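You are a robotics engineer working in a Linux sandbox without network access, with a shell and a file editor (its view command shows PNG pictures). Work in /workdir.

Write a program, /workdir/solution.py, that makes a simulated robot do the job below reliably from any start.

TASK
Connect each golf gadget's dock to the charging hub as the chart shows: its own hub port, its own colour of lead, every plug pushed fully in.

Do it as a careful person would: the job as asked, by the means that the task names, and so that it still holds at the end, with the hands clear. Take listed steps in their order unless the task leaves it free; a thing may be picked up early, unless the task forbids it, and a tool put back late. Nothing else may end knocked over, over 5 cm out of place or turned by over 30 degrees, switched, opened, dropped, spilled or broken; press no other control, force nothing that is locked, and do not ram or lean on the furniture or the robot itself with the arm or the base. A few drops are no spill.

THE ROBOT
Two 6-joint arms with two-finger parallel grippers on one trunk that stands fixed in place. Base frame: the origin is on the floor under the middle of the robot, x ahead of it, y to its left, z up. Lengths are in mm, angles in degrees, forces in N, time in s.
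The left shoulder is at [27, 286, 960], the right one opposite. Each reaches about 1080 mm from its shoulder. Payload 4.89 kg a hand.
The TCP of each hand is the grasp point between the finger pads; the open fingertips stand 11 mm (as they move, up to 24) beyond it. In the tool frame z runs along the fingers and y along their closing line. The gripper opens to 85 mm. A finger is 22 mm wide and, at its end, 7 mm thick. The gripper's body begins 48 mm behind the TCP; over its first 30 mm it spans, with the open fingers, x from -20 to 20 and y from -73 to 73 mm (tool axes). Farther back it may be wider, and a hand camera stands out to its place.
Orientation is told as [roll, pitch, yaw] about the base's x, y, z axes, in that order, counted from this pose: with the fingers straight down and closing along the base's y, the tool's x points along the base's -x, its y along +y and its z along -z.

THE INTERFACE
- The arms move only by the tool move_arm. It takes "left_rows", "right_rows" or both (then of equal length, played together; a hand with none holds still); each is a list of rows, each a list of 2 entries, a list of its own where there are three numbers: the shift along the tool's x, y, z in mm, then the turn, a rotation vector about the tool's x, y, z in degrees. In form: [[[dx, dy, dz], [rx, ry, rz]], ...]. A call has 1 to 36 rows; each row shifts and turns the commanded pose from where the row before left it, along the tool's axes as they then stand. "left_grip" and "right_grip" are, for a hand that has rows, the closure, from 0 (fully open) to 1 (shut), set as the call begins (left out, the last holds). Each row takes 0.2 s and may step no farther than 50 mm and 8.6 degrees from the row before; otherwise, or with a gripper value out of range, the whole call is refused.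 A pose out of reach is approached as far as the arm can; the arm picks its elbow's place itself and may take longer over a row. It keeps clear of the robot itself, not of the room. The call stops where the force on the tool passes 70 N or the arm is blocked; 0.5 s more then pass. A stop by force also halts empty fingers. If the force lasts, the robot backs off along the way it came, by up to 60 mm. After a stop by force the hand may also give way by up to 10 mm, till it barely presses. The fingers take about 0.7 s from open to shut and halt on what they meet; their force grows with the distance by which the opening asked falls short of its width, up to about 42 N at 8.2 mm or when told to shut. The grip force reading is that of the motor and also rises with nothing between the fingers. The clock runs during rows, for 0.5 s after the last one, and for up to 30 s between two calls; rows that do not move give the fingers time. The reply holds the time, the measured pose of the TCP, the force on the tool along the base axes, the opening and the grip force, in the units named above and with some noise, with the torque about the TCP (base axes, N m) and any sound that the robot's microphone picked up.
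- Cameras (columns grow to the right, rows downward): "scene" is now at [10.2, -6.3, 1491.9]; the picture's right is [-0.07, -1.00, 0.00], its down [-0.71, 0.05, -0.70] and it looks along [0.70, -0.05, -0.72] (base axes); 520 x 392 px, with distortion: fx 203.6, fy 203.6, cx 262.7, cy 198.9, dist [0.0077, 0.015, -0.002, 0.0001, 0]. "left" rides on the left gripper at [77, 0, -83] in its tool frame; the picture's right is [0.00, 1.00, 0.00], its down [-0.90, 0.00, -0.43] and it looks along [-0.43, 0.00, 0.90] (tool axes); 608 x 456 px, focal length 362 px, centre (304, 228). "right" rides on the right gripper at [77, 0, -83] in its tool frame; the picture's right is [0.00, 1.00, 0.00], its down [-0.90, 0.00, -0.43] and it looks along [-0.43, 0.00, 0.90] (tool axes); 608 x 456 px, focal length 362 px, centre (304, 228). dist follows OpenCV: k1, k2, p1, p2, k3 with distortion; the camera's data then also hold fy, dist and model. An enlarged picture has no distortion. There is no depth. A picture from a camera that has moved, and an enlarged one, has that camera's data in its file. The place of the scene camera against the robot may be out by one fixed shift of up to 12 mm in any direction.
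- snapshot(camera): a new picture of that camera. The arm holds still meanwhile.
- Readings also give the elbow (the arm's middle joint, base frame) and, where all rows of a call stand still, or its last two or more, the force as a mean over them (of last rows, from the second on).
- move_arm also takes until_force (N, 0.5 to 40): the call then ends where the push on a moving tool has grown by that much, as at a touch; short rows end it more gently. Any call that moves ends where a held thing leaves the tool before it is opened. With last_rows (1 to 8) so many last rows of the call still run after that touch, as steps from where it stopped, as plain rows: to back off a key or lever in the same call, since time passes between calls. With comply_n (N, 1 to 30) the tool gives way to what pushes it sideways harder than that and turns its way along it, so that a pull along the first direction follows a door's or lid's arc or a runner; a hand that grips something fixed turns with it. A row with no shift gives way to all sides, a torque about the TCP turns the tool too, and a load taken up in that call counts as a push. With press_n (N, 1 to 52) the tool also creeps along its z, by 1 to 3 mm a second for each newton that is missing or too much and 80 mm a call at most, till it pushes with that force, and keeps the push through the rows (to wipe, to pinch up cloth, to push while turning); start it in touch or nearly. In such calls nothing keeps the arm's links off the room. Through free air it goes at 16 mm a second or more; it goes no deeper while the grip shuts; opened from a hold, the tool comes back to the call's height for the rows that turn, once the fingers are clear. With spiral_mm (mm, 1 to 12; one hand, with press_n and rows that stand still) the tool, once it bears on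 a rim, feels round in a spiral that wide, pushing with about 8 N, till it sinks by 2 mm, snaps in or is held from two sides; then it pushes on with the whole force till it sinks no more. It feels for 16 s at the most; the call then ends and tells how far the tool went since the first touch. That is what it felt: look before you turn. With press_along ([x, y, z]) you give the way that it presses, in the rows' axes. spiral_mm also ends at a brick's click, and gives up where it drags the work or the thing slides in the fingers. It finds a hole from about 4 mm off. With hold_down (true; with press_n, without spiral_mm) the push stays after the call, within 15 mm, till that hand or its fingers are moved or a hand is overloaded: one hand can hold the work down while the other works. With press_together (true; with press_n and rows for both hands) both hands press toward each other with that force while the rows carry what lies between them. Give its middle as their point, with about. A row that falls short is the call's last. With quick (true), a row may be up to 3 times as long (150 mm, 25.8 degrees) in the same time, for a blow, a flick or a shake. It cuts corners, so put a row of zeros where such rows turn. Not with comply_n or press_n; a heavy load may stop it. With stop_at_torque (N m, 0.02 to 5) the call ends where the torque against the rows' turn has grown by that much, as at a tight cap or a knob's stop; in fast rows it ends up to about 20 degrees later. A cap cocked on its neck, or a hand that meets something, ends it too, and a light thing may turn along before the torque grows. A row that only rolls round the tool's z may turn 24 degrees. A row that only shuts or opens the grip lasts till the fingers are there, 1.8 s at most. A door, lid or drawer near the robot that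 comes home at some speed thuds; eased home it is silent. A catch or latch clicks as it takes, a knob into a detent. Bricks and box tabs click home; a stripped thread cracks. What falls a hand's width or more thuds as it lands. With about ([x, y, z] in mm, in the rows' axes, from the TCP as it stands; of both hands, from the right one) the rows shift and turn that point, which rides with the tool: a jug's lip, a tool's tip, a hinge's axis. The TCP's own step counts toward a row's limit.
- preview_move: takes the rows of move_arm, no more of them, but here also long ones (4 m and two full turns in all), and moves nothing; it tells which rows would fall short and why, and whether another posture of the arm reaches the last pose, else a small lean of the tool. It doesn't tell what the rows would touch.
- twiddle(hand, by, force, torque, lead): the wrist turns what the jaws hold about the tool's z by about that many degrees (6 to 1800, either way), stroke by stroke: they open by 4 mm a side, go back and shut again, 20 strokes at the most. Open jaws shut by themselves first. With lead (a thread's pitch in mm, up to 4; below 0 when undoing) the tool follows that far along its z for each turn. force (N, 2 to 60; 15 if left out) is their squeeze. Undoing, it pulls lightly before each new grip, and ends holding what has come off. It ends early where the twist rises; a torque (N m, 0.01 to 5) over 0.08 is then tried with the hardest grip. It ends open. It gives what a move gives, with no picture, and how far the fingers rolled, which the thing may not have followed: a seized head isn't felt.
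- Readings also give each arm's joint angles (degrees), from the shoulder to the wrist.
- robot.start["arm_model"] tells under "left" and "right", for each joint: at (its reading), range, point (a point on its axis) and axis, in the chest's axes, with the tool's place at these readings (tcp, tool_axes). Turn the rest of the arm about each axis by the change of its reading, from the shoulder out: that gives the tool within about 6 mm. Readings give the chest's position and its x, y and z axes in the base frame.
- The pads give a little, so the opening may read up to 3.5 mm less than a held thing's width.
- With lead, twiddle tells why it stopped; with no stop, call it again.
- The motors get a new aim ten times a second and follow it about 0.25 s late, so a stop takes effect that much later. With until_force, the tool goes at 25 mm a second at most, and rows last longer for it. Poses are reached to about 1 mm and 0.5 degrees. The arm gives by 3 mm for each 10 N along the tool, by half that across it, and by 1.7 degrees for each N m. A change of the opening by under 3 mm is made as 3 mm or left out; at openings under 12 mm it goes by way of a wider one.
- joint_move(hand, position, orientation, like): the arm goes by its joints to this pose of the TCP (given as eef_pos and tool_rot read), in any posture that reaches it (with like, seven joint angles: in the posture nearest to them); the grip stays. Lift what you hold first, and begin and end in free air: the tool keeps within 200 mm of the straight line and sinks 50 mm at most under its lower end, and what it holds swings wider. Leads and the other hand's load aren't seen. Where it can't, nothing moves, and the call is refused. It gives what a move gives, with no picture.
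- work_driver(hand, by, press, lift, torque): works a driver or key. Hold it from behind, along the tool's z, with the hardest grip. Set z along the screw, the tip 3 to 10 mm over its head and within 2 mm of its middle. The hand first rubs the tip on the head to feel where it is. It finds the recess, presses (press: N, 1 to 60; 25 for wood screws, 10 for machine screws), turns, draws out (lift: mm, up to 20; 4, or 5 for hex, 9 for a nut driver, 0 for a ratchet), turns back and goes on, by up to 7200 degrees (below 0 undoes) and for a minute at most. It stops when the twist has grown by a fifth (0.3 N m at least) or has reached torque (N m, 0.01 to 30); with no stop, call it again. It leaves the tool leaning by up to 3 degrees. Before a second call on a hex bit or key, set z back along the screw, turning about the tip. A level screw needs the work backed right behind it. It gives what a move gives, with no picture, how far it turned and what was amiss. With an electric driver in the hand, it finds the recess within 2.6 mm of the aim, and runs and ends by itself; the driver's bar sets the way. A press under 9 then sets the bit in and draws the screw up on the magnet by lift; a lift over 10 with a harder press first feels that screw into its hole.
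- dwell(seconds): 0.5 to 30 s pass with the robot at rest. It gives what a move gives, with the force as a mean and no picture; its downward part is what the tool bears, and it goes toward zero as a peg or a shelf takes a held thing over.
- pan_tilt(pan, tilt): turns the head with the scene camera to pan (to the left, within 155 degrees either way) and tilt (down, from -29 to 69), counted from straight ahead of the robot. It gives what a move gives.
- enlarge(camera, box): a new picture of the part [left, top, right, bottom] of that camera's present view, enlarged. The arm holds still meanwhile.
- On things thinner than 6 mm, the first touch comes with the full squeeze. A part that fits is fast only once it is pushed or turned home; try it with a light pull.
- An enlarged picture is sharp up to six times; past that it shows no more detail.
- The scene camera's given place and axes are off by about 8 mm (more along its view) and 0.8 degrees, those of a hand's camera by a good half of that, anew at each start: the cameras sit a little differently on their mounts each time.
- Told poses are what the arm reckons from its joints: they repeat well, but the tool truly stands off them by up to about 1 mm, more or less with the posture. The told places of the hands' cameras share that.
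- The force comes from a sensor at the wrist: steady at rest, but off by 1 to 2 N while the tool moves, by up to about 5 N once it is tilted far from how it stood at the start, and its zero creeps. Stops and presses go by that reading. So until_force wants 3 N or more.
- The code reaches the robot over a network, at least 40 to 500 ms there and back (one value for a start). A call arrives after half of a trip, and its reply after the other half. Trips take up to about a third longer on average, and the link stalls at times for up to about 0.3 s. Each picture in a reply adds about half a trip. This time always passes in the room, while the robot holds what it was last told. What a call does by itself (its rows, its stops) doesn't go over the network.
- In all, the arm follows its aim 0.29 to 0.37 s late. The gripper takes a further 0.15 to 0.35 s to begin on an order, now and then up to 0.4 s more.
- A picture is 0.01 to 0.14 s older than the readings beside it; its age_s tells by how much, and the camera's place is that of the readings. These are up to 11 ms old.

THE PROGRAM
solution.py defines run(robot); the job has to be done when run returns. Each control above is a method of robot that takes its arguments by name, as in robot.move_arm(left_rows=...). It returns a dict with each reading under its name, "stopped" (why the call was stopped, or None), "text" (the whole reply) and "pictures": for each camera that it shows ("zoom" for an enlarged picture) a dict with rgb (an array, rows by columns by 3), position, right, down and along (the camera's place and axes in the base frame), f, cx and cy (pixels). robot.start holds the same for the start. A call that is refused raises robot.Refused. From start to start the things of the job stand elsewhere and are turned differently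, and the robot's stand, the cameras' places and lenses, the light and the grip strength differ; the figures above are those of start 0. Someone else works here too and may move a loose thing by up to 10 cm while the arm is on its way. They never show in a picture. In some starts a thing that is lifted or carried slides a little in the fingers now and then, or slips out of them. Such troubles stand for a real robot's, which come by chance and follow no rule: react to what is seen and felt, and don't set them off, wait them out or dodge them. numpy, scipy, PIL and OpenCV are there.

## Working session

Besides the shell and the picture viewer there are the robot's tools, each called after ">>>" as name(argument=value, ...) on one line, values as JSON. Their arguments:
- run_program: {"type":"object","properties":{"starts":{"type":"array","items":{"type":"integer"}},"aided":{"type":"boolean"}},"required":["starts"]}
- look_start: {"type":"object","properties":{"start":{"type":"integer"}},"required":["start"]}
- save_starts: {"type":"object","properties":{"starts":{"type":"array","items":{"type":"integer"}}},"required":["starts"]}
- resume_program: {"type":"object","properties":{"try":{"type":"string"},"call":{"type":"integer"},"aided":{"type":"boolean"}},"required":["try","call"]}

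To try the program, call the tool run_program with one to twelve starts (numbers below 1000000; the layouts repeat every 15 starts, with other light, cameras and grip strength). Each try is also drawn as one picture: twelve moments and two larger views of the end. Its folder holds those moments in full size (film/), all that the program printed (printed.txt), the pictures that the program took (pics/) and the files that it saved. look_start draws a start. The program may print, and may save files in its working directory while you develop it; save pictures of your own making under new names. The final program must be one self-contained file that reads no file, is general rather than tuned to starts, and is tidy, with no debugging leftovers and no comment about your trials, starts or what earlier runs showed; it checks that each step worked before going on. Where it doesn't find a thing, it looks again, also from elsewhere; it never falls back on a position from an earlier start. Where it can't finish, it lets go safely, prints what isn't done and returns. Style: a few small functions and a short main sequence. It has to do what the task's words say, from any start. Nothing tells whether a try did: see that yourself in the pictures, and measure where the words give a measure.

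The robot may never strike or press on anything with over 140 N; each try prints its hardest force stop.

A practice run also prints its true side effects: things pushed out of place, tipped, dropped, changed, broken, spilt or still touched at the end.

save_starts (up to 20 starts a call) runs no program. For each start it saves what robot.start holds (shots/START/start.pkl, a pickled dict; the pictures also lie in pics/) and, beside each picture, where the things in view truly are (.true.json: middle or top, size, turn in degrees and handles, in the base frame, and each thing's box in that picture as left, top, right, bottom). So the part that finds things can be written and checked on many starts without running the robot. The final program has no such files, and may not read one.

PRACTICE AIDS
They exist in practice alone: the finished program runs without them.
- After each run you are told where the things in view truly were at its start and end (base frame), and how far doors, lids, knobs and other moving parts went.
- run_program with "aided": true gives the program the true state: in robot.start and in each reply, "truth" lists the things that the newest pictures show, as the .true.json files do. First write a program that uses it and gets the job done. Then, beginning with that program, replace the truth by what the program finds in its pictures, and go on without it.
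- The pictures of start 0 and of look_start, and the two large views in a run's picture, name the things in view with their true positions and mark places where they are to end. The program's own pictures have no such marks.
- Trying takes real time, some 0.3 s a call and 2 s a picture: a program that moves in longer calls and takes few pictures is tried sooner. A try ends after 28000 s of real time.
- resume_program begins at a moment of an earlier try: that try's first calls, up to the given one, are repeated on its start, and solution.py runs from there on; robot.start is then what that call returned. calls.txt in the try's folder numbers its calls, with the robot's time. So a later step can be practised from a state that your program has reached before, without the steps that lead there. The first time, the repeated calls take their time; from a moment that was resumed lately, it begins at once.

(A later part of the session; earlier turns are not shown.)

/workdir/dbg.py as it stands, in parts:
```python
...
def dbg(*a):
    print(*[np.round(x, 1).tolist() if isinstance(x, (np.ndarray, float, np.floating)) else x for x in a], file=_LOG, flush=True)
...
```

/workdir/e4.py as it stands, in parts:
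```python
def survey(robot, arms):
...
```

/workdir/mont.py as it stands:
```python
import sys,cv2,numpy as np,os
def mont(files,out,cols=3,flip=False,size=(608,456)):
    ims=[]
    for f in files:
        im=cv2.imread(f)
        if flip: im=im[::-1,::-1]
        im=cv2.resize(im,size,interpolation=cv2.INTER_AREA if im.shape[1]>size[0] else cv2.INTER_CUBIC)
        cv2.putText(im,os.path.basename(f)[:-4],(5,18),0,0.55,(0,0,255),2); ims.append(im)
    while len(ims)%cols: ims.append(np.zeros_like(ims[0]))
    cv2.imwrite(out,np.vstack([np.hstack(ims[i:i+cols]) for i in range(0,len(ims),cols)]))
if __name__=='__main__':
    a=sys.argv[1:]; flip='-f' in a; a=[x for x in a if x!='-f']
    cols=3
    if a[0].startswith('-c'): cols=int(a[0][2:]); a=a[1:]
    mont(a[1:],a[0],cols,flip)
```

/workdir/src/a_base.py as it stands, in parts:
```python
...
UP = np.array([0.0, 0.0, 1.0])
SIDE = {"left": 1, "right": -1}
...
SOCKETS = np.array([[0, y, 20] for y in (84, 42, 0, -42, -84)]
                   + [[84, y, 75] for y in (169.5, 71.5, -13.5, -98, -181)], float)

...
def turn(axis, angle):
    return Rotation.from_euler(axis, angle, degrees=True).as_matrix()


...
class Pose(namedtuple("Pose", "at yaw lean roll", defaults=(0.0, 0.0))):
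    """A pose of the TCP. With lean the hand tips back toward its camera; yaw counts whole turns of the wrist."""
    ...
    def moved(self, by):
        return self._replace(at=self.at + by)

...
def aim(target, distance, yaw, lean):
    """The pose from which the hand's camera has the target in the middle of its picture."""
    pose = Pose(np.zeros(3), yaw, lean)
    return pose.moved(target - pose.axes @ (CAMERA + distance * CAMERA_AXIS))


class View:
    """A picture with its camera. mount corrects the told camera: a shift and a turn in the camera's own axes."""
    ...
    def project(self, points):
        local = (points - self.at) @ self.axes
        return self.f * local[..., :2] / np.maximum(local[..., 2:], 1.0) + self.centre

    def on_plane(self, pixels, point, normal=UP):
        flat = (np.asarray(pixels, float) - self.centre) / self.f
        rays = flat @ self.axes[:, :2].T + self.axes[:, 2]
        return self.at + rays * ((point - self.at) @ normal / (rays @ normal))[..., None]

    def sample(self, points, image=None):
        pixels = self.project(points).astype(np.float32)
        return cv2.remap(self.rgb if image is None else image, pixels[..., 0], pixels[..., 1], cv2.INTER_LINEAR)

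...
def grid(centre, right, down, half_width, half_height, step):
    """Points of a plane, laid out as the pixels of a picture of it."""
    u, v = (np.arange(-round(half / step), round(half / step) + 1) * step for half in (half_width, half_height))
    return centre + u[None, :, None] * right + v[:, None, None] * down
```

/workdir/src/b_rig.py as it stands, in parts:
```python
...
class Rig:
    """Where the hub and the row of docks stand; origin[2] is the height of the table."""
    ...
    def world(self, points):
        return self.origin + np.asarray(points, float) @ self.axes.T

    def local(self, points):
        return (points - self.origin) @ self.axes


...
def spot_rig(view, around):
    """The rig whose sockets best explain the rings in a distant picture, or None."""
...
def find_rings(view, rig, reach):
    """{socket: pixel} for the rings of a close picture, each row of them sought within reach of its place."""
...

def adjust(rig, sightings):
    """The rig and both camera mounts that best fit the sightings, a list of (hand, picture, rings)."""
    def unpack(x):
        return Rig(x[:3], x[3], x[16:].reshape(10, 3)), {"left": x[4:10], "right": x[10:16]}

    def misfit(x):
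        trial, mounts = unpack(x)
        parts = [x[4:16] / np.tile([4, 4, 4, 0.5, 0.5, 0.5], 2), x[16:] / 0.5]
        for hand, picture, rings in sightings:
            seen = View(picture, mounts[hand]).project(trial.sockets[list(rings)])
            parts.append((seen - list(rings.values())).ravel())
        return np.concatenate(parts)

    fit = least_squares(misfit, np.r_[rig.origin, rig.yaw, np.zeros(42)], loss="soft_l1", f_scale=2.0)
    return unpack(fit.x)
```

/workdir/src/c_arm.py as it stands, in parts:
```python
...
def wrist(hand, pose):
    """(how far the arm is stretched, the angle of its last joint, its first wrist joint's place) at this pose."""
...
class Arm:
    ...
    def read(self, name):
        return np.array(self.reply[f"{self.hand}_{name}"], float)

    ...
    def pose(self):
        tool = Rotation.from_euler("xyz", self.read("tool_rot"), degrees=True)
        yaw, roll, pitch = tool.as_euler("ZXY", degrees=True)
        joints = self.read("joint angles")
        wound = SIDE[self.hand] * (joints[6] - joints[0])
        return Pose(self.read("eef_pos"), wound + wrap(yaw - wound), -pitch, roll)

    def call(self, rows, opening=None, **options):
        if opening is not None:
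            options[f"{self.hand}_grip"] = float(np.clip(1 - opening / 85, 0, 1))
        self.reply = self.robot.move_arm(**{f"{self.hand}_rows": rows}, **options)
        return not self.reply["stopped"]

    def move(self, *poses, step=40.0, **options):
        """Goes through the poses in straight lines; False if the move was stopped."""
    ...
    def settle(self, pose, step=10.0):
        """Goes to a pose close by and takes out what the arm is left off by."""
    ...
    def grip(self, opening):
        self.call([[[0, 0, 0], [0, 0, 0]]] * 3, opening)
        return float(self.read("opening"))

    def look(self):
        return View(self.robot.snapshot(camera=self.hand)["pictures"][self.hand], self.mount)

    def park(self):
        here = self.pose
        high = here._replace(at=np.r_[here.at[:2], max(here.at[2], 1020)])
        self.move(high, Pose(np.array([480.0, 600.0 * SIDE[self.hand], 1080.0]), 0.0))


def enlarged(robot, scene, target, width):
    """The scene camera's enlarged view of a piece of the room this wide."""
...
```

```bash
cd /workdir; grep -v '#' runs/007_start1/debug.txt | cut -c1-150 | head -24; cat > t_ba.py <<'EOF'
import pickle,glob,time
exec(open('src/a_base.py').read()+open('src/b_rig.py').read())
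np.set_printoptions(suppress=True,linewidth=200)
offs=[]
for f in sorted(glob.glob('runs/007_*/survey.pkl')):
    o,y,S=pickle.load(open(f,'rb')); rig,m=adjust(Rig(o,y),S)
    off=rig.local(rig.sockets); offs.append(off)
    res=[np.abs(View(p,m[h]).project(rig.sockets[list(r)])-list(r.values())).mean() for h,p,r in S]
    print(f,rig.origin.round(1),round(rig.yaw,2),m['left'].round(1),m['right'].round(1),np.round(res,1))
    for hh in SIDE:
        r2,m2=adjust(Rig(o,y),[s for s in S if s[0]==hh]); print('    ',hh,r2.origin.round(1),round(r2.yaw,2),m2[hh].round(1))
print(np.mean(offs,0).round(1).T,np.std(offs,0).round(2).T)
EOF
python3 t_ba.py
```

```text
[711.1, -63.0, 924.9] (np.float64(651.8476043218728), np.float64(28.071232628303328))
[0, 1, 2, 3, 4, 5, 6, 7, 8, 9] [789.5, -57.5, 737.4] 0.1 [0.0, 0.0, -0.0, 0.1, -0.0, -0.0]
[735.9, 33.8, 864.8] (np.float64(560.5611122767359), np.float64(-15.600545923663333))
[0, 1, 2, 3, 4, 5, 6, 7, 8, 9] [789.2, -57.6, 737.1] 0.4 [0.7, -0.5, -0.4, 0.1, -0.1, -0.2]
[736.2, -129.4, 864.4] (np.float64(743.9777372783813), np.float64(70.85597289956627))
[0, 1, 2, 3, 4, 5, 6, 7] [789.7, -56.0, 740.9] 0.3 [2.5, 1.9, -2.4, -0.1, -0.1, -0.2]
[787.6, -56.0, 890.4] (np.float64(778.4017316496984), np.float64(24.674967464873784))
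[0, 1, 2, 3, 4, 5, 6, 7] [789.7, -55.8, 740.8] 0.1 [3.5, 1.8, -2.3, -0.1, -0.3, -0.1]
[728.4, -5.9, 835.9] (np.float64(569.8338338291361), np.float64(21.963419276026503))
[0, 1, 2, 3, 4, 6, 7] [789.7, -55.7, 741.1] 0.0 [3.8, 1.8, -2.5, -0.1, -0.4, 0.0]
[767.8, -105.7, 854.5] (np.float64(716.1332211216278), np.float64(29.090446101364236))
[0, 1, 2, 3, 4, 7, 8] [789.7, -55.5, 741.0] -0.2 [4.9, 2.1, -2.9, -0.0, -0.6, 0.2]
[690.9, -55.2, 920.4] (np.float64(564.7515846359489), np.float64(-20.93226827827906))
[0, 1, 2, 3, 4, 6, 7, 8, 9] [789.7, -55.5, 741.0] -0.2 [-2.2, 3.8, 2.0, -0.1, -0.1, 0.3]
[735.9, -146.7, 868.4] (np.float64(512.8566543735955), np.float64(24.667079804183736))
[0, 1, 2, 3, 4, 5, 6, 7] [789.7, -55.6, 741.0] -0.2 [-1.8, 4.6, 1.9, -0.0, -0.1, 0.3]
[736.6, 16.0, 868.3] (np.float64(665.5344802382645), np.float64(-63.204225617899766))
[0, 1, 2, 3, 4, 6, 7, 8, 9] [790.0, -55.9, 741.2] -0.1 [-2.5, 4.8, 1.7, -0.0, -0.1, 0.3]
[787.9, -55.9, 890.7] (np.float64(723.6818370932604), np.float64(-17.240857398764938))
[0, 1, 2, 3, 4, 6, 7] [790.0, -55.8, 740.7] -0.2 [-2.4, 3.7, 2.2, -0.2, -0.1, 0.3]
[728.6, -105.6, 835.7] (np.float64(505.27035637294017), np.float64(-14.401216322407734))
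[0, 1, 2, 3, 4, 7, 8] [790.0, -55.8, 740.7] -0.2 [-2.1, 3.9, 2.0, -0.1, -0.1, 0.3]
[768.3, -5.7, 854.0] (np.float64(649.7597563820392), np.float64(-22.19488682895235))
[0, 1, 2, 3, 4, 6, 7, 8] [790.0, -55.7, 740.6] -0.2 [-2.1, 3.9, 1.9, -0.1, -0.1, 0.4]
runs/007_start0/survey.pkl [740.   44.4 740.9] -0.42 [-1.3  1.3 -3.1 -0.2 -0.4  0.4] [-1.   0.9 -3.4  0.1 -0.   0.3] [0.1 0.2 0.5 0.6 0.2 0.2 0.2 0.3 0.4 0.4 0.4 0.2]
     left [739.4  43.9 742.1] -0.25 [-1.8  2.  -4.  -0.2 -0.3  0.2]
     right [740.6  44.5 740. ] -0.32 [-1.2  0.6 -2.4  0.1  0.   0.2]
runs/007_start1/survey.pkl [790.  -55.7 740.6] -0.23 [ 4.6  1.9 -2.5 -0.  -0.6  0.2] [-2.1  3.9  1.9 -0.1 -0.1  0.4] [0.2 0.2 0.4 0.2 0.2 0.3 0.2 0.2 0.3 0.3 0.2 0.1]
     left [789.7 -55.5 741. ] -0.22 [ 4.9  2.1 -2.9 -0.  -0.6  0.2]
     right [790.4 -56.1 740.3] -0.14 [-2.6  3.9  2.7 -0.1 -0.1  0.3]
runs/007_start13/survey.pkl [740.5 -56.1 740.3] -0.27 [ 3.3 -1.5 -4.5  0.4 -0.7  0.1] [-5.5 -4.8  3.4  0.1 -0.2  0.5] [0.1 0.2 0.1 0.2 0.1 0.2 0.2 0.2 0.3 0.3 0.2 0.2]
     left [740.4 -56.5 740.8] -0.26 [ 2.8 -1.1 -4.9  0.4 -0.7  0. ]
     right [740.7 -55.8 739.8] -0.15 [-5.4 -5.   4.   0.1 -0.1  0.5]
runs/007_start3/survey.pkl [740.7  43.3 740.7] -0.3 [ 1.2  5.1 15.7  0.5 -0.2  0.1] [ 2.  -3.3 -4.4  0.2  0.3  0.2] [0.6 0.4 0.4 0.5 0.2 0.2 0.2 0.6 0.4 0.3 0.3 0.2]
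     left [741.3  42.8 741.8] -0.21 [ 0.4  6.4 15.6  0.5 -0.1  0. ]
     right [739.7  43.8 739.5] -0.33 [ 2.5 -4.7 -4.3  0.2  0.3  0.3]
runs/007_start7/survey.pkl [740.6  43.8 740.7] -0.29 [ 2.9 -0.2  9.8 -0.  -0.3  0.6] [-0.8  6.3  3.8 -0.4 -0.5  0.1] [0.1 0.2 0.1 0.2 0.2 0.2 0.1 0.1 0.3 0.3 0.2 0.1]
     left [740.8  43.4 741.5] -0.26 [ 2.3  0.6  9.5 -0.  -0.3  0.5]
     right [740.5  44.2 739.9] -0.19 [-0.6  5.7  4.5 -0.4 -0.5  0. ]
[[  -0.4   -0.3   -0.1   -0.     0.1   84.1   84.1   84.4   84.1   84. ]
 [  84.1   42.1    0.1  -41.8  -83.8  169.2   72.1  -13.6  -98.8 -181.1]
 [  20.    20.    20.    19.9   19.9   75.    75.1   75.    75.1   75.1]] [[0.04 0.04 0.04 0.04 0.05 0.08 0.07 0.02 0.03 0.05]
 [0.03 0.03 0.03 0.03 0.03 0.1  0.04 0.03 0.08 0.09]
 [0.03 0.02 0.05 0.07 0.1  0.12 0.09 0.03 0.05 0.05]]
```

```bash
cd /workdir; python3 - <<'EOF'
s=open('src/a_base.py').read()
s=s.replace("(169.5, 71.5, -13.5, -98, -181)","(169.3, 72.2, -13.6, -98.8, -181.1)")
open('src/a_base.py','w').write(s)
s=open('src/b_rig.py').read()
i=s.index("def adjust(")
s=s[:i]+'''def adjust(rig, sightings):
    """The rig and the camera's mount that best fit one hand's sightings, a list of (picture, rings)."""
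    def misfit(x):
        sockets = Rig(x[:3], x[3], x[10:].reshape(10, 3)).sockets
        parts = [View(picture, x[4:10]).project(sockets[list(rings)]) - list(rings.values()) for picture, rings in sightings]
        return np.concatenate([x[4:10] / [5, 5, 10, 0.6, 0.6, 0.6], x[10:] / 0.4] + [p.ravel() for p in parts])

    x = least_squares(misfit, np.r_[rig.origin, rig.yaw, np.zeros(36)], loss="soft_l1", f_scale=2.0).x
    return Rig(x[:3], x[3], x[10:].reshape(10, 3)), x[4:10]


'''
open('src/b_rig.py','w').write(s)
EOF
cat > e5.py <<'EOF'
def survey(robot, arms):
    for a in arms.values(): a.park()
    scene = View(robot.snapshot(camera="scene")["pictures"]["scene"])
    rig = spot_rig(enlarged(robot, scene, np.array([800., 0, 800]), 800), np.array([800., 0, 800]))
    for arm in arms.values():
        s = SIDE[arm.hand]; sightings = []
        for k, (dist, yaw, lean, y) in enumerate([(300, 0, 22, 0), (240, -35*s, 30, 40*s), (240, 35*s, 30, -20*s), (230, 0, 0, 0), (210, 0, 42, 50*s),(200, 0, 20, -50*s)]):
            arm.move(aim(rig.world([20, y, 25]), dist, rig.yaw + yaw, lean))
            view = arm.look()
            if k == 0: rig = spot_rig(view, rig.world([40, 0, 50]))
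            sightings.append((view.picture, find_rings(view, rig, 12)))
            rig, arm.mount = adjust(rig, sightings)
        arm.rig = rig
        dbg(rig.origin, rig.yaw, arm.mount)
        arm.park()
def truth_plugs(robot, colour):
    out = []
    for t in (robot.truth["things"] if isinstance(robot.truth, dict) else robot.truth):
        if t["name"] == colour + " plug":
            dbg(t["name"], t["centre"], t["yaw"], t["tilt"]); out.append(t)
    return out
def film(robot, at=(750, 0, 780), w=900):
    scene = View(robot.snapshot(camera="scene")["pictures"]["scene"]) if not hasattr(robot, "scene") else robot.scene
    robot.scene = scene
    enlarged(robot, scene, np.array(at, float), w)
def held(lean):
    c, s = np.cos(np.radians(lean)), np.sin(np.radians(lean))
    return 11 * c + 24 * s + 2.5, 24 * c + 11 * s + 1.5 - 6.5
def pose_for(front, yaw, lean):
    ahead, up = held(lean)
    return Pose(front - ahead * turn("z", yaw)[:, 0] + up * UP, yaw, lean)
def pick(arm, c, h, lean):
    front = np.array([c[0], c[1], arm.rig.origin[2] + 6.5]) + 15.5 * turn("z", h)[:, 0]
    g = min((pose_for(front, h + k, lean) for k in (-360, 0, 360)), key=lambda p: abs(wrist(arm.hand, p)[1]))
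    dbg("grasp", g, wrist(arm.hand, g)[:2])
    p = arm.pose
    arm.move(p._replace(at=np.r_[p.at[:2], max(900, p.at[2])]), g.moved(140 * UP), g.moved(30 * UP), opening=30); arm.look()
    arm.settle(g); arm.grip(0); arm.look()
    arm.move(g.moved(70 * UP), step=20); arm.look()
    return g
def run(robot):
    arms = {h: Arm(robot, h) for h in SIDE}
    survey(robot, arms)
    arm = arms["left"]; rig = arm.rig
    pick(arm, (643, 281), 162, 10)
    pre = pose_for(rig.sockets[2] - 15 * rig.inward, rig.yaw, 10)
    arm.move(pre.moved(70 * UP - 30 * rig.inward), step=20); arm.look(); film(robot)
    arm.move(pre.moved(-15 * rig.inward), step=20); arm.settle(pre); arm.look(); truth_plugs(robot, "red")
    for k in range(30):
        R = arm.pose.axes
        ok = arm.call([[(rig.inward @ R).tolist(), [0, 0, 0]]] + [[[0, 0, 0], [0, 0, 0]]] * 2)
        if not ok or np.linalg.norm(arm.read("wrist_force")) > 45: break
    dbg(arm.reply["text"])
    arm.look(); truth_plugs(robot, "red")
    arm.grip(28); arm.look(); truth_plugs(robot, "red")
    arm.move(arm.pose.moved(60 * UP - 10 * rig.inward)); arm.look(); truth_plugs(robot, "red")
    arm.park(); film(robot); truth_plugs(robot, "red")
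EOF
cat src/a_base.py src/b_rig.py src/c_arm.py e5.py dbg.py > solution.py
```

```text
(no output)
```

>>> run_program(starts=[0], aided=true)

```text
start 0: the program crashed; ended at 73 s after 39 calls; force stops 0; side effects: dock lead red b is still touched; picture: runs/008_start0/film.png
truly, at the start (base frame, mm): red lead middle [758.0, 269.0, 742.0]; red plug middle [657.0, 326.0, 746.0], turned -108.0 degrees; red plug middle [643.0, 281.0, 746.0], turned -108.0 degrees; green lead middle [854.0, -318.0, 744.0]; green plug middle [737.0, -331.0, 746.0], turned -71.0 degrees; green plug middle [739.0, -369.0, 746.0], turned -70.0 degrees; blue lead middle [862.0, 345.0, 743.0]; blue plug middle [754.0, 404.0, 746.0], turned -108.0 degrees; blue plug middle [740.0, 360.0, 746.0], turned -108.0 degrees; purple lead middle [853.0, -251.0, 743.0]; purple plug middle [735.0, -220.0, 746.0], turned -94.0 degrees; purple plug middle [731.0, -267.0, 746.0], turned -94.0 degrees; yellow lead middle [911.0, -439.0, 743.0]; yellow plug middle [802.0, -495.0, 746.0], turned -74.0 degrees
truly, at the end (base frame, mm): red lead middle [683.0, 115.0, 759.0]; red plug middle [650.0, 295.0, 746.0], turned -169.0 degrees; red plug middle [681.0, 44.0, 831.0], turned 91.0 degrees; green lead middle [854.0, -318.0, 744.0]; green plug middle [737.0, -331.0, 746.0], turned -71.0 degrees; green plug middle [739.0, -369.0, 746.0], turned -70.0 degrees; blue lead middle [862.0, 345.0, 743.0]; blue plug middle [754.0, 404.0, 746.0], turned -108.0 degrees; blue plug middle [740.0, 360.0, 746.0], turned -108.0 degrees; purple lead middle [853.0, -251.0, 743.0]; purple plug middle [735.0, -220.0, 746.0], turned -94.0 degrees; purple plug middle [731.0, -267.0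, 746.0], turned -94.0 degrees; yellow lead middle [911.0, -439.0, 743.0]; yellow plug middle [789.0, -450.0, 746.0], turned -74.0 degrees; yellow plug middle [802.0, -495.0, 746.0], turned -74.0 degrees
Traceback (most recent call last):
  File "solution.py", line 349, in run
    _run(_Proxy(robot))
    ~~~~^^^^^^^^^^^^^^^
  File "solution.py", line 314, in run
    arm.move(pre.moved(70 * UP - 30 * rig.inward), step=20); arm.look(); film(robot)
                                                                         ~~~~^^^^^^^
  File "solution.py", line 292, in film
    enlarged(robot, scene, np.array(at, float), w)
    ~~~~~~~~^^^^^^^^^^^^^^^^^^^^^^^^^^^^^^^^^^^^^^
  File "solution.py", line 261, in enlarged
    half = scene.f * width / 2 / ((target - scene.at) @ scene.axes[:, 2]) * np.array([1, 0.75])
           ^^^^^^^
AttributeError: 'function' object has no attribute 'f'
```

```bash
cd /workdir; d=$(ls -d runs/* | tail -1); tail -n +30 $d/debug.txt | cut -c1-220; ls $d/pics/*.png | tail -12 | xargs python3 mont.py -f -c4 v/a.png
```

```text
  #29 snapshot {'camera': 'right'}
[740.6, 43.8, 739.7] -0.2 [-2.0, 0.2, -1.9, 0.1, 0.1, 0.1]
  #30 t=54 r 24  [480.7, -601.5, 1076.1] [0.4, -0.3, 0.2] F [0.1, 0.9, 0.6] w 85.2  
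grasp Pose(at=array([644.90253297, 280.38182957, 768.92658442]), yaw=162, lean=10, roll=0.0) (np.float64(534.3615281435805), np.float64(163.93470143247256))
  #31 t=62 l 28 {'left_grip': 0.65} [646.0, 280.9, 798.0] [-0.2, -10.1, 162.2] F [1.0, -0.6, 0.0] w 30.4  
  #32 snapshot {'camera': 'left'}
  #33 t=63 l 3  [644.8, 280.2, 768.6] [-0.2, -10.1, 162.2] F [-0.2, -0.4, 0.3] w 30.4  
  #34 t=65 l 3 {'left_grip': 1.0} [644.8, 280.4, 768.5] [0.3, -10.0, 162.1] F [0.1, -0.7, 0.5] w 12.8  
  #35 snapshot {'camera': 'left'}
  #36 t=67 l 4  [644.6, 280.2, 838.9] [-0.2, -10.0, 161.7] F [0.3, -0.4, -0.2] w 12.8  
  #37 snapshot {'camera': 'left'}
  #38 t=73 l 24  [678.6, 44.0, 852.6] [0.0, -10.1, 0.2] F [0.0, 1.6, 0.0] w 13.2  
  #39 snapshot {'camera': 'left'}
```

View /workdir/v/a.png

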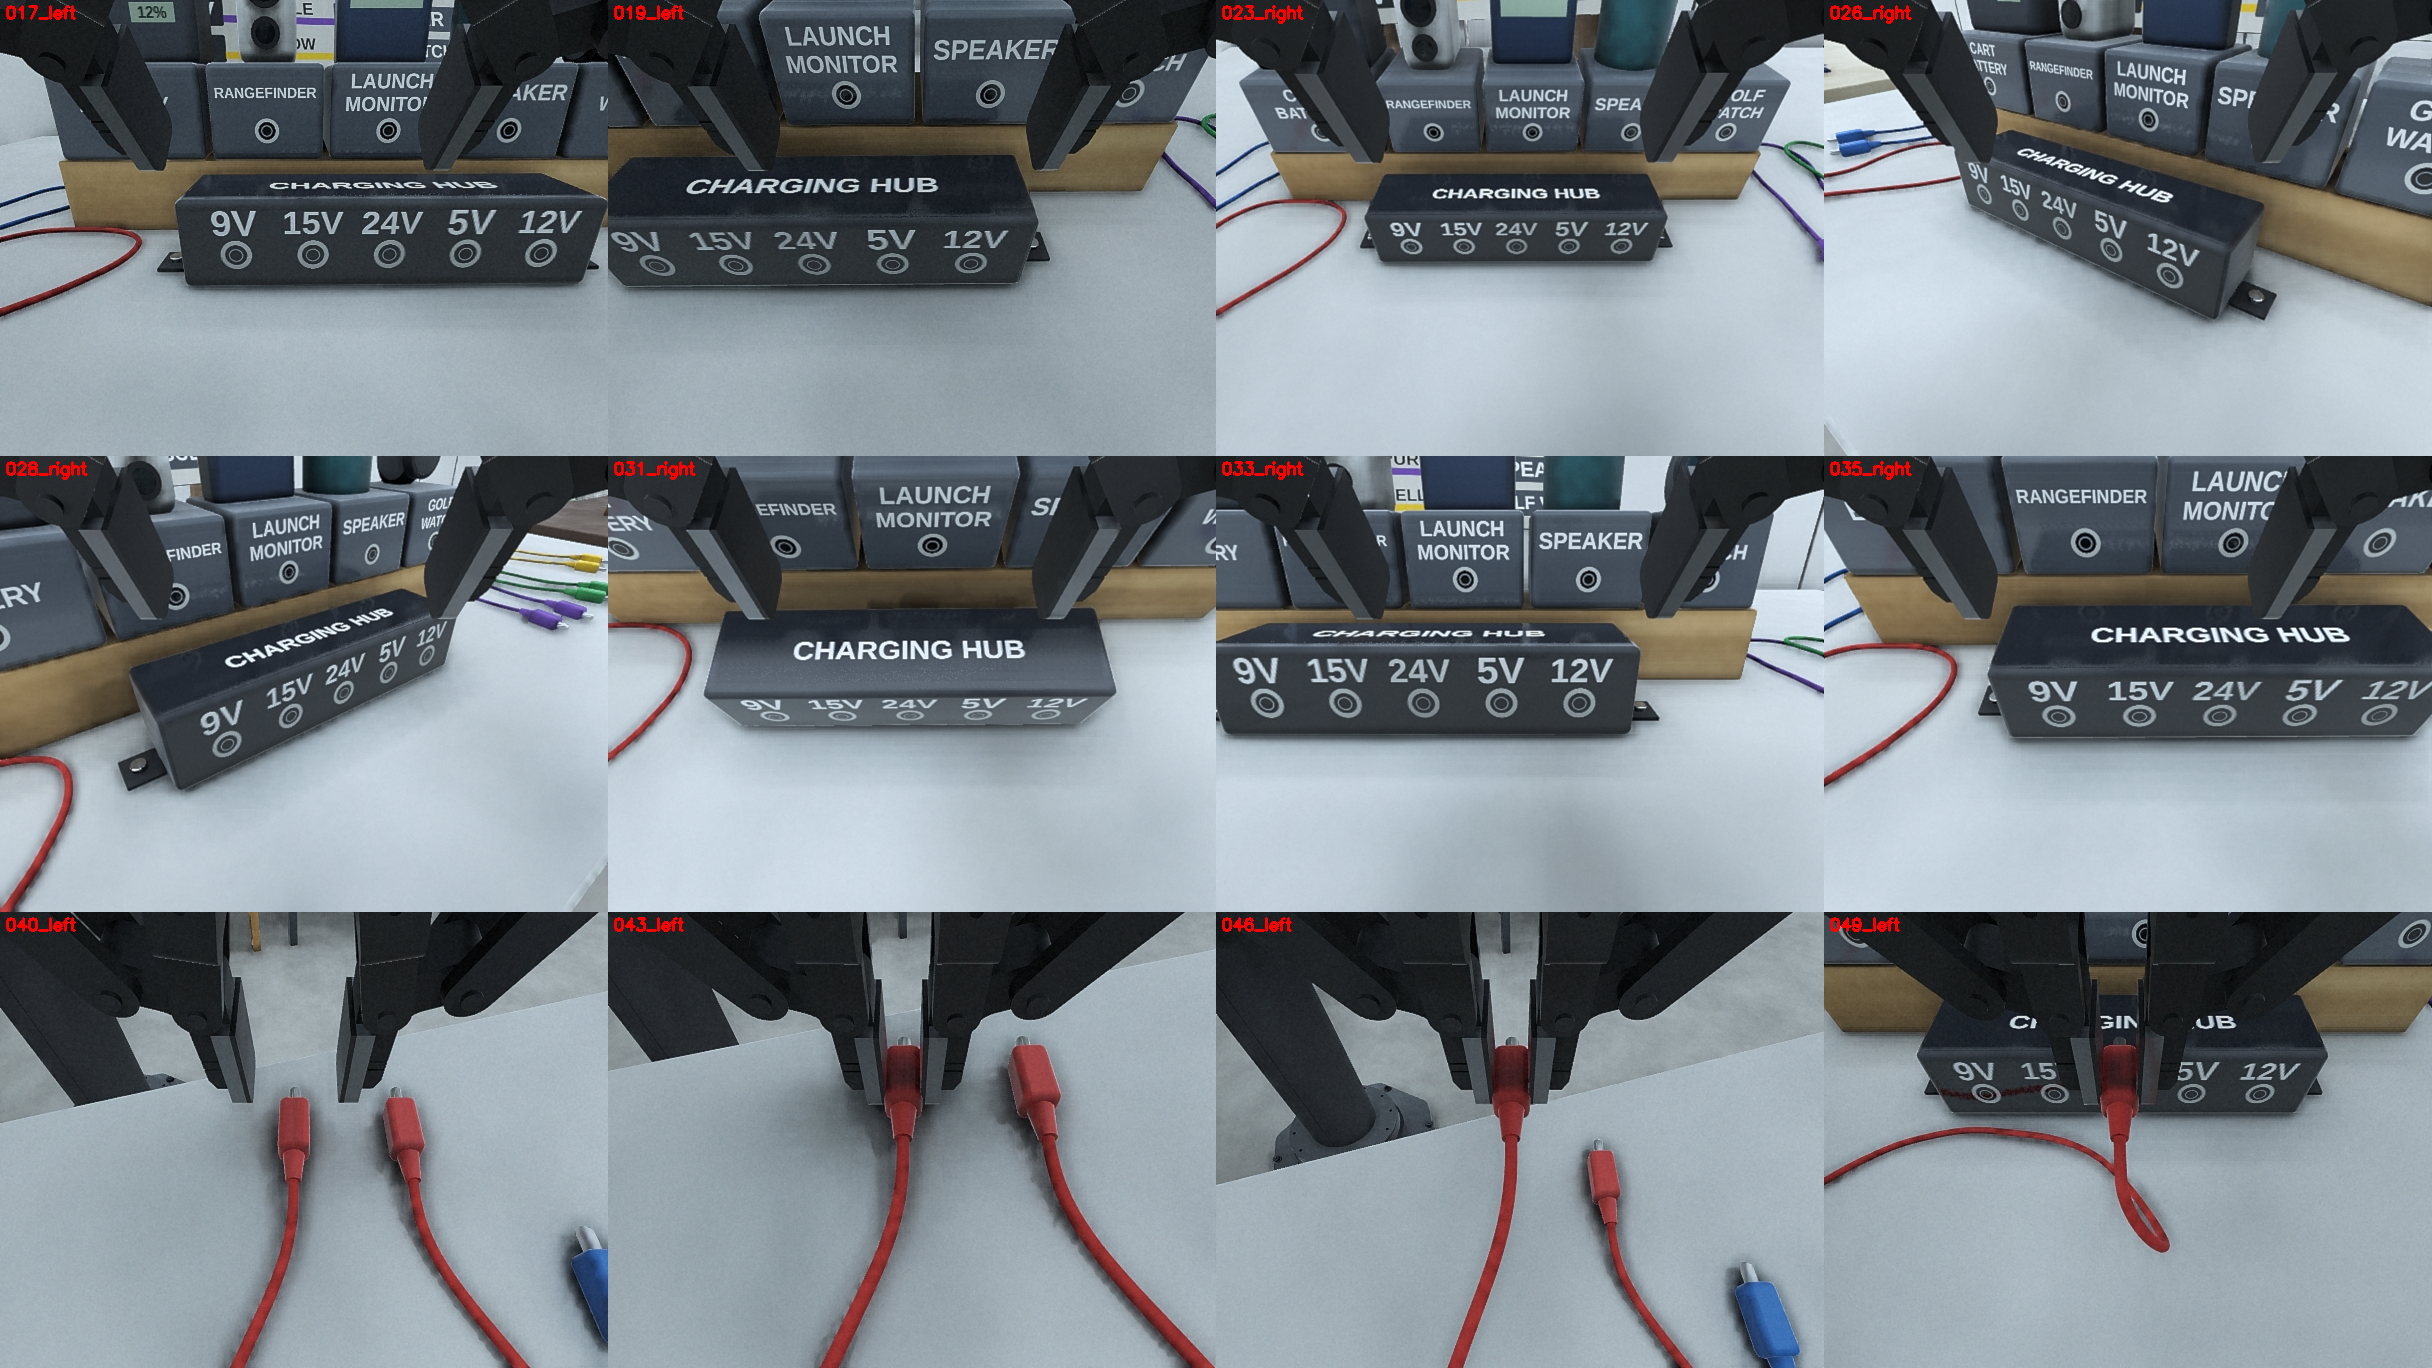

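```bash
cd /workdir; python3 - <<'EOF'
s=open('e5.py').read()
s=s.replace('if not hasattr(robot, "scene") else robot.scene','if "scene" not in robot.__dict__ else robot.scene')
open('e5.py','w').write(s)
EOF
cat src/a_base.py src/b_rig.py src/c_arm.py e5.py dbg.py > solution.py
```

```text
(no output)
```

>>> run_program(starts=[0], aided=true)

```text
start 0: the program ran to its end; ended at 135 s after 85 calls; force stops 0; side effects: none; picture: runs/009_start0/film.png
truly, at the start (base frame, mm): red lead middle [758.0, 269.0, 742.0]; red plug middle [657.0, 326.0, 746.0], turned -108.0 degrees; red plug middle [643.0, 281.0, 746.0], turned -108.0 degrees; green lead middle [854.0, -318.0, 744.0]; green plug middle [737.0, -331.0, 746.0], turned -71.0 degrees; green plug middle [739.0, -369.0, 746.0], turned -70.0 degrees; blue lead middle [862.0, 345.0, 743.0]; blue plug middle [754.0, 404.0, 746.0], turned -108.0 degrees; blue plug middle [740.0, 360.0, 746.0], turned -108.0 degrees; purple lead middle [853.0, -251.0, 743.0]; purple plug middle [735.0, -220.0, 746.0], turned -94.0 degrees; purple plug middle [731.0, -267.0, 746.0], turned -94.0 degrees; yellow lead middle [911.0, -439.0, 743.0]; yellow plug middle [802.0, -495.0, 746.0], turned -74.0 degrees
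truly, at the end (base frame, mm): red lead middle [702.0, 76.0, 744.0]; red plug middle [656.0, 246.0, 746.0], turned -170.0 degrees; red plug middle [725.0, 44.0, 761.0], turned 90.0 degrees; green lead middle [854.0, -318.0, 744.0]; green plug middle [737.0, -331.0, 746.0], turned -71.0 degrees; green plug middle [739.0, -369.0, 746.0], turned -70.0 degrees; blue lead middle [862.0, 345.0, 743.0]; blue plug middle [754.0, 404.0, 746.0], turned -108.0 degrees; blue plug middle [740.0, 360.0, 746.0], turned -108.0 degrees; purple lead middle [853.0, -251.0, 743.0]; purple plug middle [735.0, -220.0, 746.0], turned -94.0 degrees; purple plug middle [731.0, -267.0, 746.0], turned -94.0 degrees; yellow lead middle [911.0, -439.0, 743.0]; yellow plug middle [789.0, -450.0, 746.0], turned -74.0 degrees; yellow plug middle [802.0, -495.0, 746.0], turned -74.0 degrees
```

```bash
cd /workdir; d=$(ls -d runs/* | tail -1); tail -n +42 $d/debug.txt | grep -v -e '^right_' -e '^chest' | cut -c1-200; ls $d/pics/*.png | tail -6 | xargs python3 mont.py -f -c3 v/a.png
```

```text
  #39 snapshot {'camera': 'left'}
  #40 t=77 l 24  [677.2, 43.2, 853.5] [-0.3, -10.0, -0.1] F [-0.2, 1.9, -0.5] w 13.2  
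  #41 snapshot {'camera': 'left'}
  #42 snapshot {'camera': 'scene'}
  #43 enlarge {'camera': 'scene', 'box': [162, 125, 341, 259]}
  #44 t=80 l 4  [691.3, 44.7, 782.4] [-0.4, -10.0, 0.0] F [0.4, 1.5, 0.0] w 13.2  
  #45 t=81 l 2  [707.0, 43.2, 781.6] [0.2, -9.9, -0.6] F [-0.4, 1.5, 0.2] w 13.2  
  #46 t=82 l 1  [707.1, 43.3, 781.6] [0.2, -9.9, -0.1] F [-0.5, 1.5, 0.0] w 13.2  
  #47 t=83 l 1  [707.3, 43.4, 782.4] [0.2, -9.9, -0.1] F [-0.3, 1.0, 0.3] w 12.8  
  #48 snapshot {'camera': 'left'}
red plug [656.0, 250.0, 746.0] -170.0 90
red plug [709.0, 44.0, 760.0] 90.0 90
  #49 t=84 l 3  [708.0, 44.4, 782.7] [0.2, -10.4, -0.1] F [-0.3, 1.4, 0.2] w 12.8  
  #50 t=86 l 3  [709.1, 44.0, 782.5] [0.2, -10.4, -0.1] F [-0.2, 1.0, -0.2] w 12.8  
  #51 t=87 l 3  [709.9, 44.2, 782.5] [0.2, -10.4, -0.1] F [0.3, 1.6, -0.4] w 12.8  
  #52 t=89 l 3  [711.1, 44.1, 782.2] [0.2, -10.4, -0.1] F [0.2, 1.5, -0.4] w 12.8  
  #53 t=90 l 3  [712.1, 44.0, 782.4] [0.2, -10.4, -0.1] F [-0.2, 1.5, -0.1] w 12.8  
  #54 t=92 l 3  [712.7, 43.9, 782.1] [0.2, -10.3, -0.2] F [-0.8, 1.3, -0.3] w 12.8  
  #55 t=93 l 3  [713.9, 43.8, 782.8] [0.1, -10.5, -0.2] F [-0.8, 1.2, 1.8] w 12.8  
  #56 t=94 l 3  [714.5, 43.8, 783.0] [0.2, -10.3, -0.1] F [-1.5, 1.5, 0.3] w 12.8  
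  #57 t=96 l 3  [715.9, 43.7, 783.0] [0.2, -10.4, -0.1] F [-3.9, 2.0, 2.2] w 12.8  
  #58 t=97 l 3  [716.2, 43.7, 783.0] [0.2, -10.3, -0.1] F [-4.1, 2.5, 2.3] w 12.8  
  #59 t=98 l 3  [717.0, 43.9, 783.0] [0.2, -10.3, -0.1] F [-5.2, 2.6, 2.9] w 12.8  
  #60 t=100 l 3  [717.5, 43.7, 782.9] [0.2, -10.2, -0.1] F [-6.6, 2.9, 2.9] w 12.8  
  #61 t=101 l 3  [718.5, 43.7, 783.0] [0.3, -10.1, -0.1] F [-8.1, 3.2, 3.7] w 12.8  
  #62 t=103 l 3  [719.0, 43.6, 783.0] [0.3, -10.1, -0.1] F [-9.1, 3.2, 4.0] w 12.8  
  #63 t=104 l 3  [720.4, 43.6, 783.0] [0.3, -10.1, -0.1] F [-8.4, 3.3, 3.8] w 12.8  
  #64 t=106 l 3  [720.9, 43.6, 783.0] [0.3, -10.1, -0.1] F [-8.4, 3.3, 4.0] w 12.8  
  #65 t=107 l 3  [722.1, 43.5, 783.0] [0.3, -10.1, -0.1] F [-8.7, 3.3, 3.9] w 12.8  ['heard: snap']
  #66 t=108 l 3  [722.7, 43.8, 783.1] [0.3, -10.1, -0.1] F [-9.5, 3.7, 3.8] w 12.8  
  #67 t=110 l 3  [722.8, 43.8, 783.2] [0.3, -9.9, -0.1] F [-13.5, 4.5, 4.5] w 12.8  
  #68 t=111 l 3  [722.8, 43.8, 783.2] [0.4, -9.8, -0.2] F [-17.1, 5.1, 4.9] w 12.8  
  #69 t=113 l 3  [722.8, 43.8, 783.2] [0.3, -9.8, -0.2] F [-19.7, 3.2, 5.5] w 12.8  
  #70 t=114 l 3  [722.8, 43.8, 783.2] [0.3, -9.7, -0.2] F [-23.0, 4.0, 6.1] w 12.8  
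  #71 t=116 l 3  [722.9, 43.8, 783.3] [0.4, -9.6, -0.2] F [-25.7, 4.5, 6.5] w 12.8  
  #72 t=117 l 3  [722.9, 43.8, 783.3] [0.4, -9.4, -0.2] F [-28.5, 4.9, 7.1] w 12.8  
  #73 t=118 l 3  [723.0, 43.8, 783.3] [0.4, -9.2, -0.2] F [-31.1, 5.4, 7.8] w 12.8  
  #74 t=120 l 3  [723.2, 43.8, 783.3] [0.5, -9.0, -0.2] F [-33.9, 6.2, 8.3] w 12.8  
  #75 t=121 l 3  [723.4, 43.6, 783.0] [0.5, -8.8, -0.2] F [-36.4, 6.5, 8.6] w 12.8  
  #76 t=122 l 3  [723.5, 43.5, 783.0] [0.5, -8.8, -0.2] F [-36.7, 6.6, 8.8] w 12.8  
  #77 t=124 l 3  [723.7, 43.5, 783.0] [0.5, -8.5, -0.2] F [-38.7, 7.1, 9.3] w 12.8  
  #78 t=125 l 3  [724.2, 43.5, 783.0] [0.6, -8.2, -0.2] F [-40.7, 7.2, 9.7] w 12.8  
time_s: 125.3
left_eef_pos: [724.2, 43.5, 783.0]
left_tool_rot: [0.6, -8.2, -0.2]
left_wrist_force: [-40.7, 7.2, 9.7]
left_mean force: [-40.67, 7.26, 9.51]
left_ft_torque: [0.0, 0.75, 0.14]
left_opening: 12.8
left_grip_force: 41.9
left_joint angles: [20.5, 47.5, 0.0, 80.0, 135.0, 93.4, 20.1]
left_elbow: [351.0, 303.9, 1247.0]
left joints allow a turn about the tool's z of: [190.0, -150.0]
head pan, tilt: [-3.7, 45.7]
  #79 snapshot {'camera': 'left'}
red plug [656.0, 246.0, 746.0] -170.0 90
red plug [725.0, 44.0, 761.0] 90.0 90
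  #80 t=128 l 3 {'left_grip': 0.67} [724.2, 43.6, 783.0] [0.6, -8.2, -0.2] F [0.0, 1.1, -0.4] w 27.6  
  #81 snapshot {'camera': 'left'}
red plug [656.0, 246.0, 746.0] -170.0 90
red plug [725.0, 44.0, 761.0] 90.0 90
  #82 t=130 l 2  [725.2, 44.2, 841.5] [-0.1, -10.2, -0.1] F [0.1, 1.2, -0.6] w 27.6  
  #83 snapshot {'camera': 'left'}
red plug [656.0, 246.0, 746.0] -170.0 90
red plug [725.0, 44.0, 761.0] 90.0 90
  #84 t=135 l 21  [480.6, 599.9, 1080.9] [0.1, 0.0, -0.1] F [0.3, -0.2, 0.6] w 27.6  
  #85 enlarge {'camera': 'scene', 'box': [162, 125, 341, 259]}
red plug [656.0, 246.0, 746.0] -170.0 90
red plug [725.0, 44.0, 761.0] 90.0 90
```

View /workdir/v/a.png

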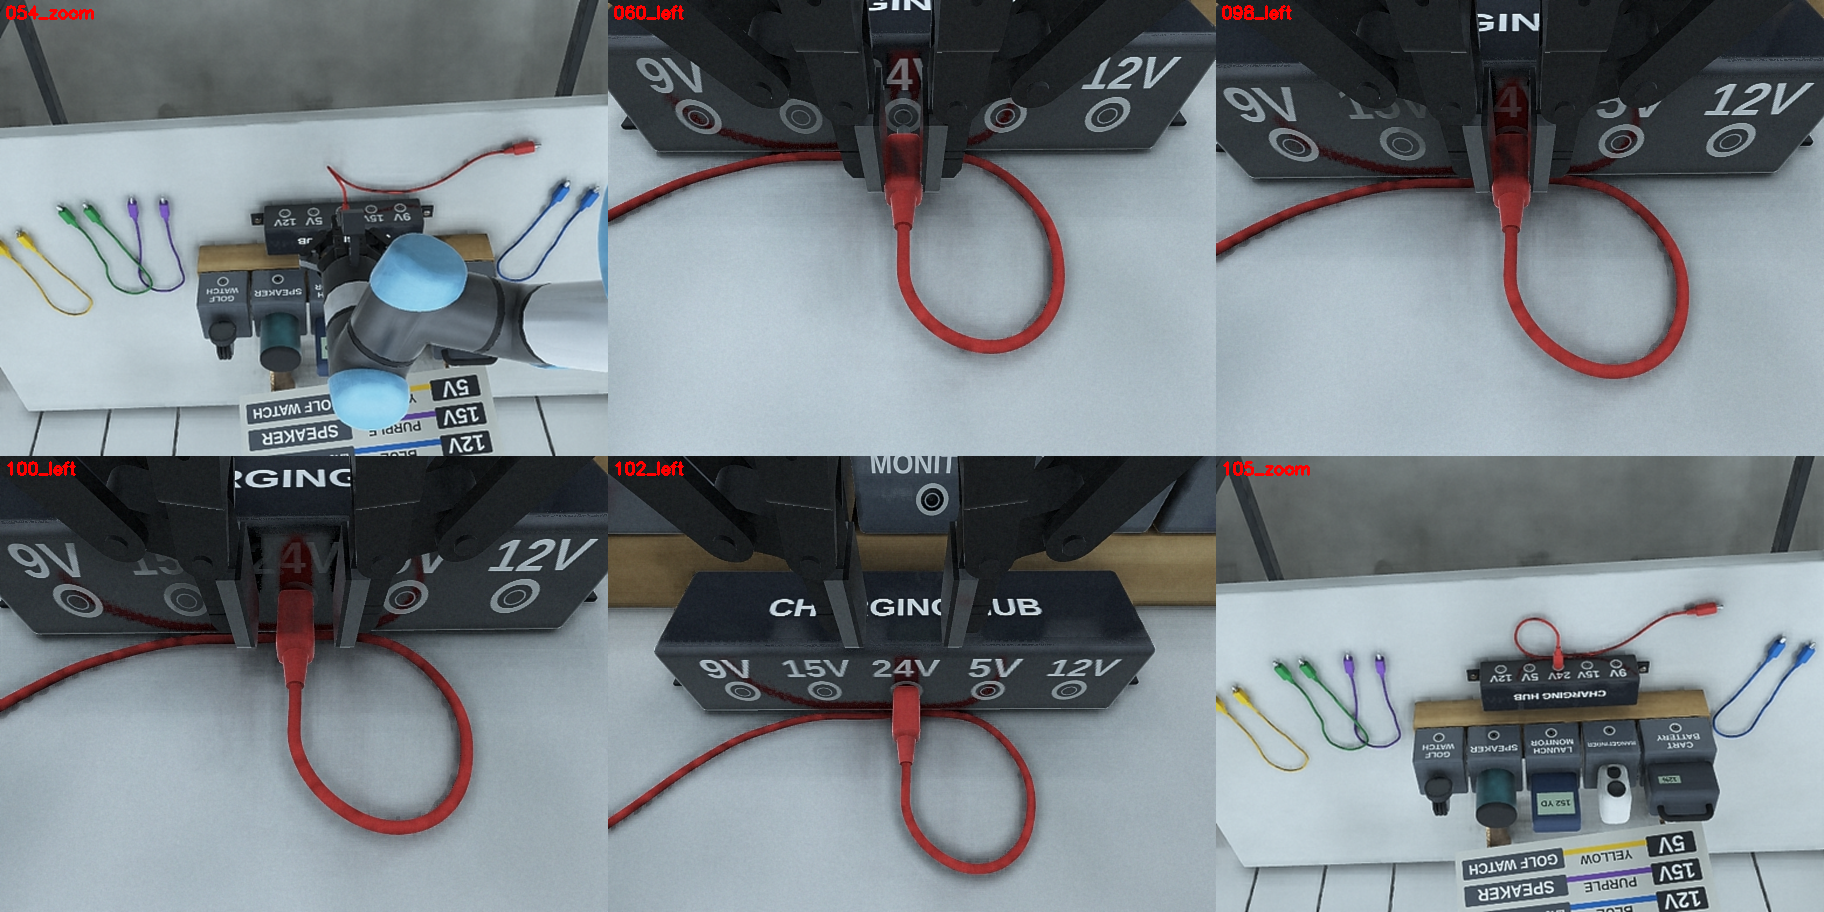

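```bash
cd /workdir; cat > t_col.py <<'EOF'
import pickle,glob,json
exec(open('src/a_base.py').read())
np.set_printoptions(suppress=True,linewidth=200)
st={}
for i in range(15):
    L=pickle.load(open(glob.glob(f'runs/00[56]_start{i}/log.pkl')[0],'rb'))
    T={}
    for c in ['scene','left','right']:
        for t in json.load(open(f'shots/{i}/pics/000_{c}.true.json'))['things']:
            if 'plug' in t['name']: T[tuple(t['centre'])]=t
    for p in L[3:6]:
        v=View(p); rgb=v.rgb.astype(np.float32)
        tab=np.median(v.sample(grid(np.array([680,np.clip(v.at[1],-200,200),740.]),np.array([0,1.,0]),np.array([1.,0,0]),150,30,5)).reshape(-1,3),0)
        st.setdefault('table',[]).append(np.r_[tab,tab[2]/tab[0]])
        hsv=cv2.cvtColor(rgb*(tab.mean()/tab).astype(np.float32),cv2.COLOR_RGB2HSV)
        pts=[(t['name'],np.array(t['centre'],float)) for t in T.values()]
        if i not in(1,13) and p is L[5]: pts+=[('wood',np.array([820,200,765.])),('navy',np.array([838,30,868.]))]
        for n,c in pts:
            u=v.project(c).round().astype(int)
            if 12<u[0]<596 and 12<u[1]<(280 if 'plug' in n else 440):
                w=hsv[u[1]-7:u[1]+8,u[0]-7:u[0]+8].reshape(-1,3); ch=w[:,1]*w[:,2]; k=w[np.argsort(-ch)[:50]]
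                h=np.median((k[:,0]+30)%360)-30
                st.setdefault(n,[]).append([h,np.median(k[:,1]),np.median(k[:,2])/tab.mean()])
for n,a in st.items(): print(n,len(a),np.percentile(a,[0,5,50,95,100],axis=0).T.round(2).tolist())
# plug dimensions from the side view
L=pickle.load(open('runs/004_start0/log.pkl','rb')); v=View(L[-1],np.array([-1.8,2,-4,-.2,-.3,.2]))
for z in(746.5,):
    P=v.on_plane([[607-(716-608),455-(828-456)],[607-(779-608),455-(828-456)],[607-(974-608),455-(826-456)],[607-(1058-608),455-(826-456)],[607-(1057-608),455-(806-456)],[607-(1057-608),455-(847-456)],[607-(976-608),455-(797-456)],[607-(976-608),455-(857-456)],[607-(760-608),455-(809-456)],[607-(760-608),455-(847-456)]],np.array([0,0,z]))
    print(np.linalg.norm(np.diff(P,axis=0),axis=1).round(2),P[0],P[3])
v=View(L[-2],np.array([-1.8,2,-4,-.2,-.3,.2])); print('edge',v.on_plane([[607-224,455-(910-456)],[607-140,455-(500-456)]],np.array([0,0,740.])))
EOF
python3 t_col.py; python3 -c "
import json;t=[x for x in json.load(open('/workdir/shots/0/pics/000_left.true.json'))['things'] if x['name']=='purple lead'];print(t)"
```

```text
table 45 [[166.0, 172.2, 200.0, 239.8, 255.0], [174.0, 179.2, 208.0, 245.6, 255.0], [169.0, 181.6, 214.0, 252.2, 255.0], [0.97, 0.98, 1.05, 1.13, 1.17]]
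red plug 38 [[0.37, 0.82, 1.36, 2.1, 2.4], [0.59, 0.62, 0.64, 0.67, 0.7], [0.6, 0.85, 0.99, 1.05, 1.06]]
blue plug 30 [[213.04, 213.56, 215.18, 216.28, 216.65], [0.63, 0.64, 0.67, 0.69, 0.69], [0.91, 0.94, 0.98, 1.02, 1.03]]
green plug 28 [[132.91, 133.14, 136.37, 139.12, 140.53], [0.44, 0.46, 0.51, 0.54, 0.55], [0.74, 0.75, 0.8, 0.96, 1.0]]
purple plug 46 [[261.75, 262.97, 265.44, 268.47, 281.65], [0.34, 0.42, 0.5, 0.53, 0.53], [0.69, 0.76, 0.89, 0.99, 1.01]]
yellow plug 27 [[46.49, 47.02, 49.04, 57.34, 60.0], [0.52, 0.59, 0.72, 0.74, 0.74], [1.0, 1.02, 1.14, 1.21, 1.24]]
wood 13 [[31.14, 31.47, 32.65, 33.77, 34.43], [0.43, 0.44, 0.48, 0.49, 0.5], [0.55, 0.55, 0.6, 0.63, 0.64]]
navy 13 [[213.82, 214.48, 216.43, 220.65, 222.04], [0.13, 0.14, 0.19, 0.45, 0.47], [0.21, 0.23, 0.44, 0.5, 0.54]]
[ 9.2  28.55 12.33  3.37  6.85 14.26 10.01 32.63  6.33] [618.28489171 289.46299666 746.5       ] [665.96159482 274.12934676 746.5       ]
edge [[589.45480787 199.80859222 740.        ]
 [589.07240675 419.43660369 740.        ]]
[{'name': 'purple lead', 'centre': [853.0, -251.0, 743.0], 'corners': [[757.0, -221.0, 746.0], [754.0, -268.0, 746.0], [926.0, -278.0, 742.0], [922.0, -229.0, 742.0]], 'top_z': 746.0, 'box': [0, 332, 29, 387]}]
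```

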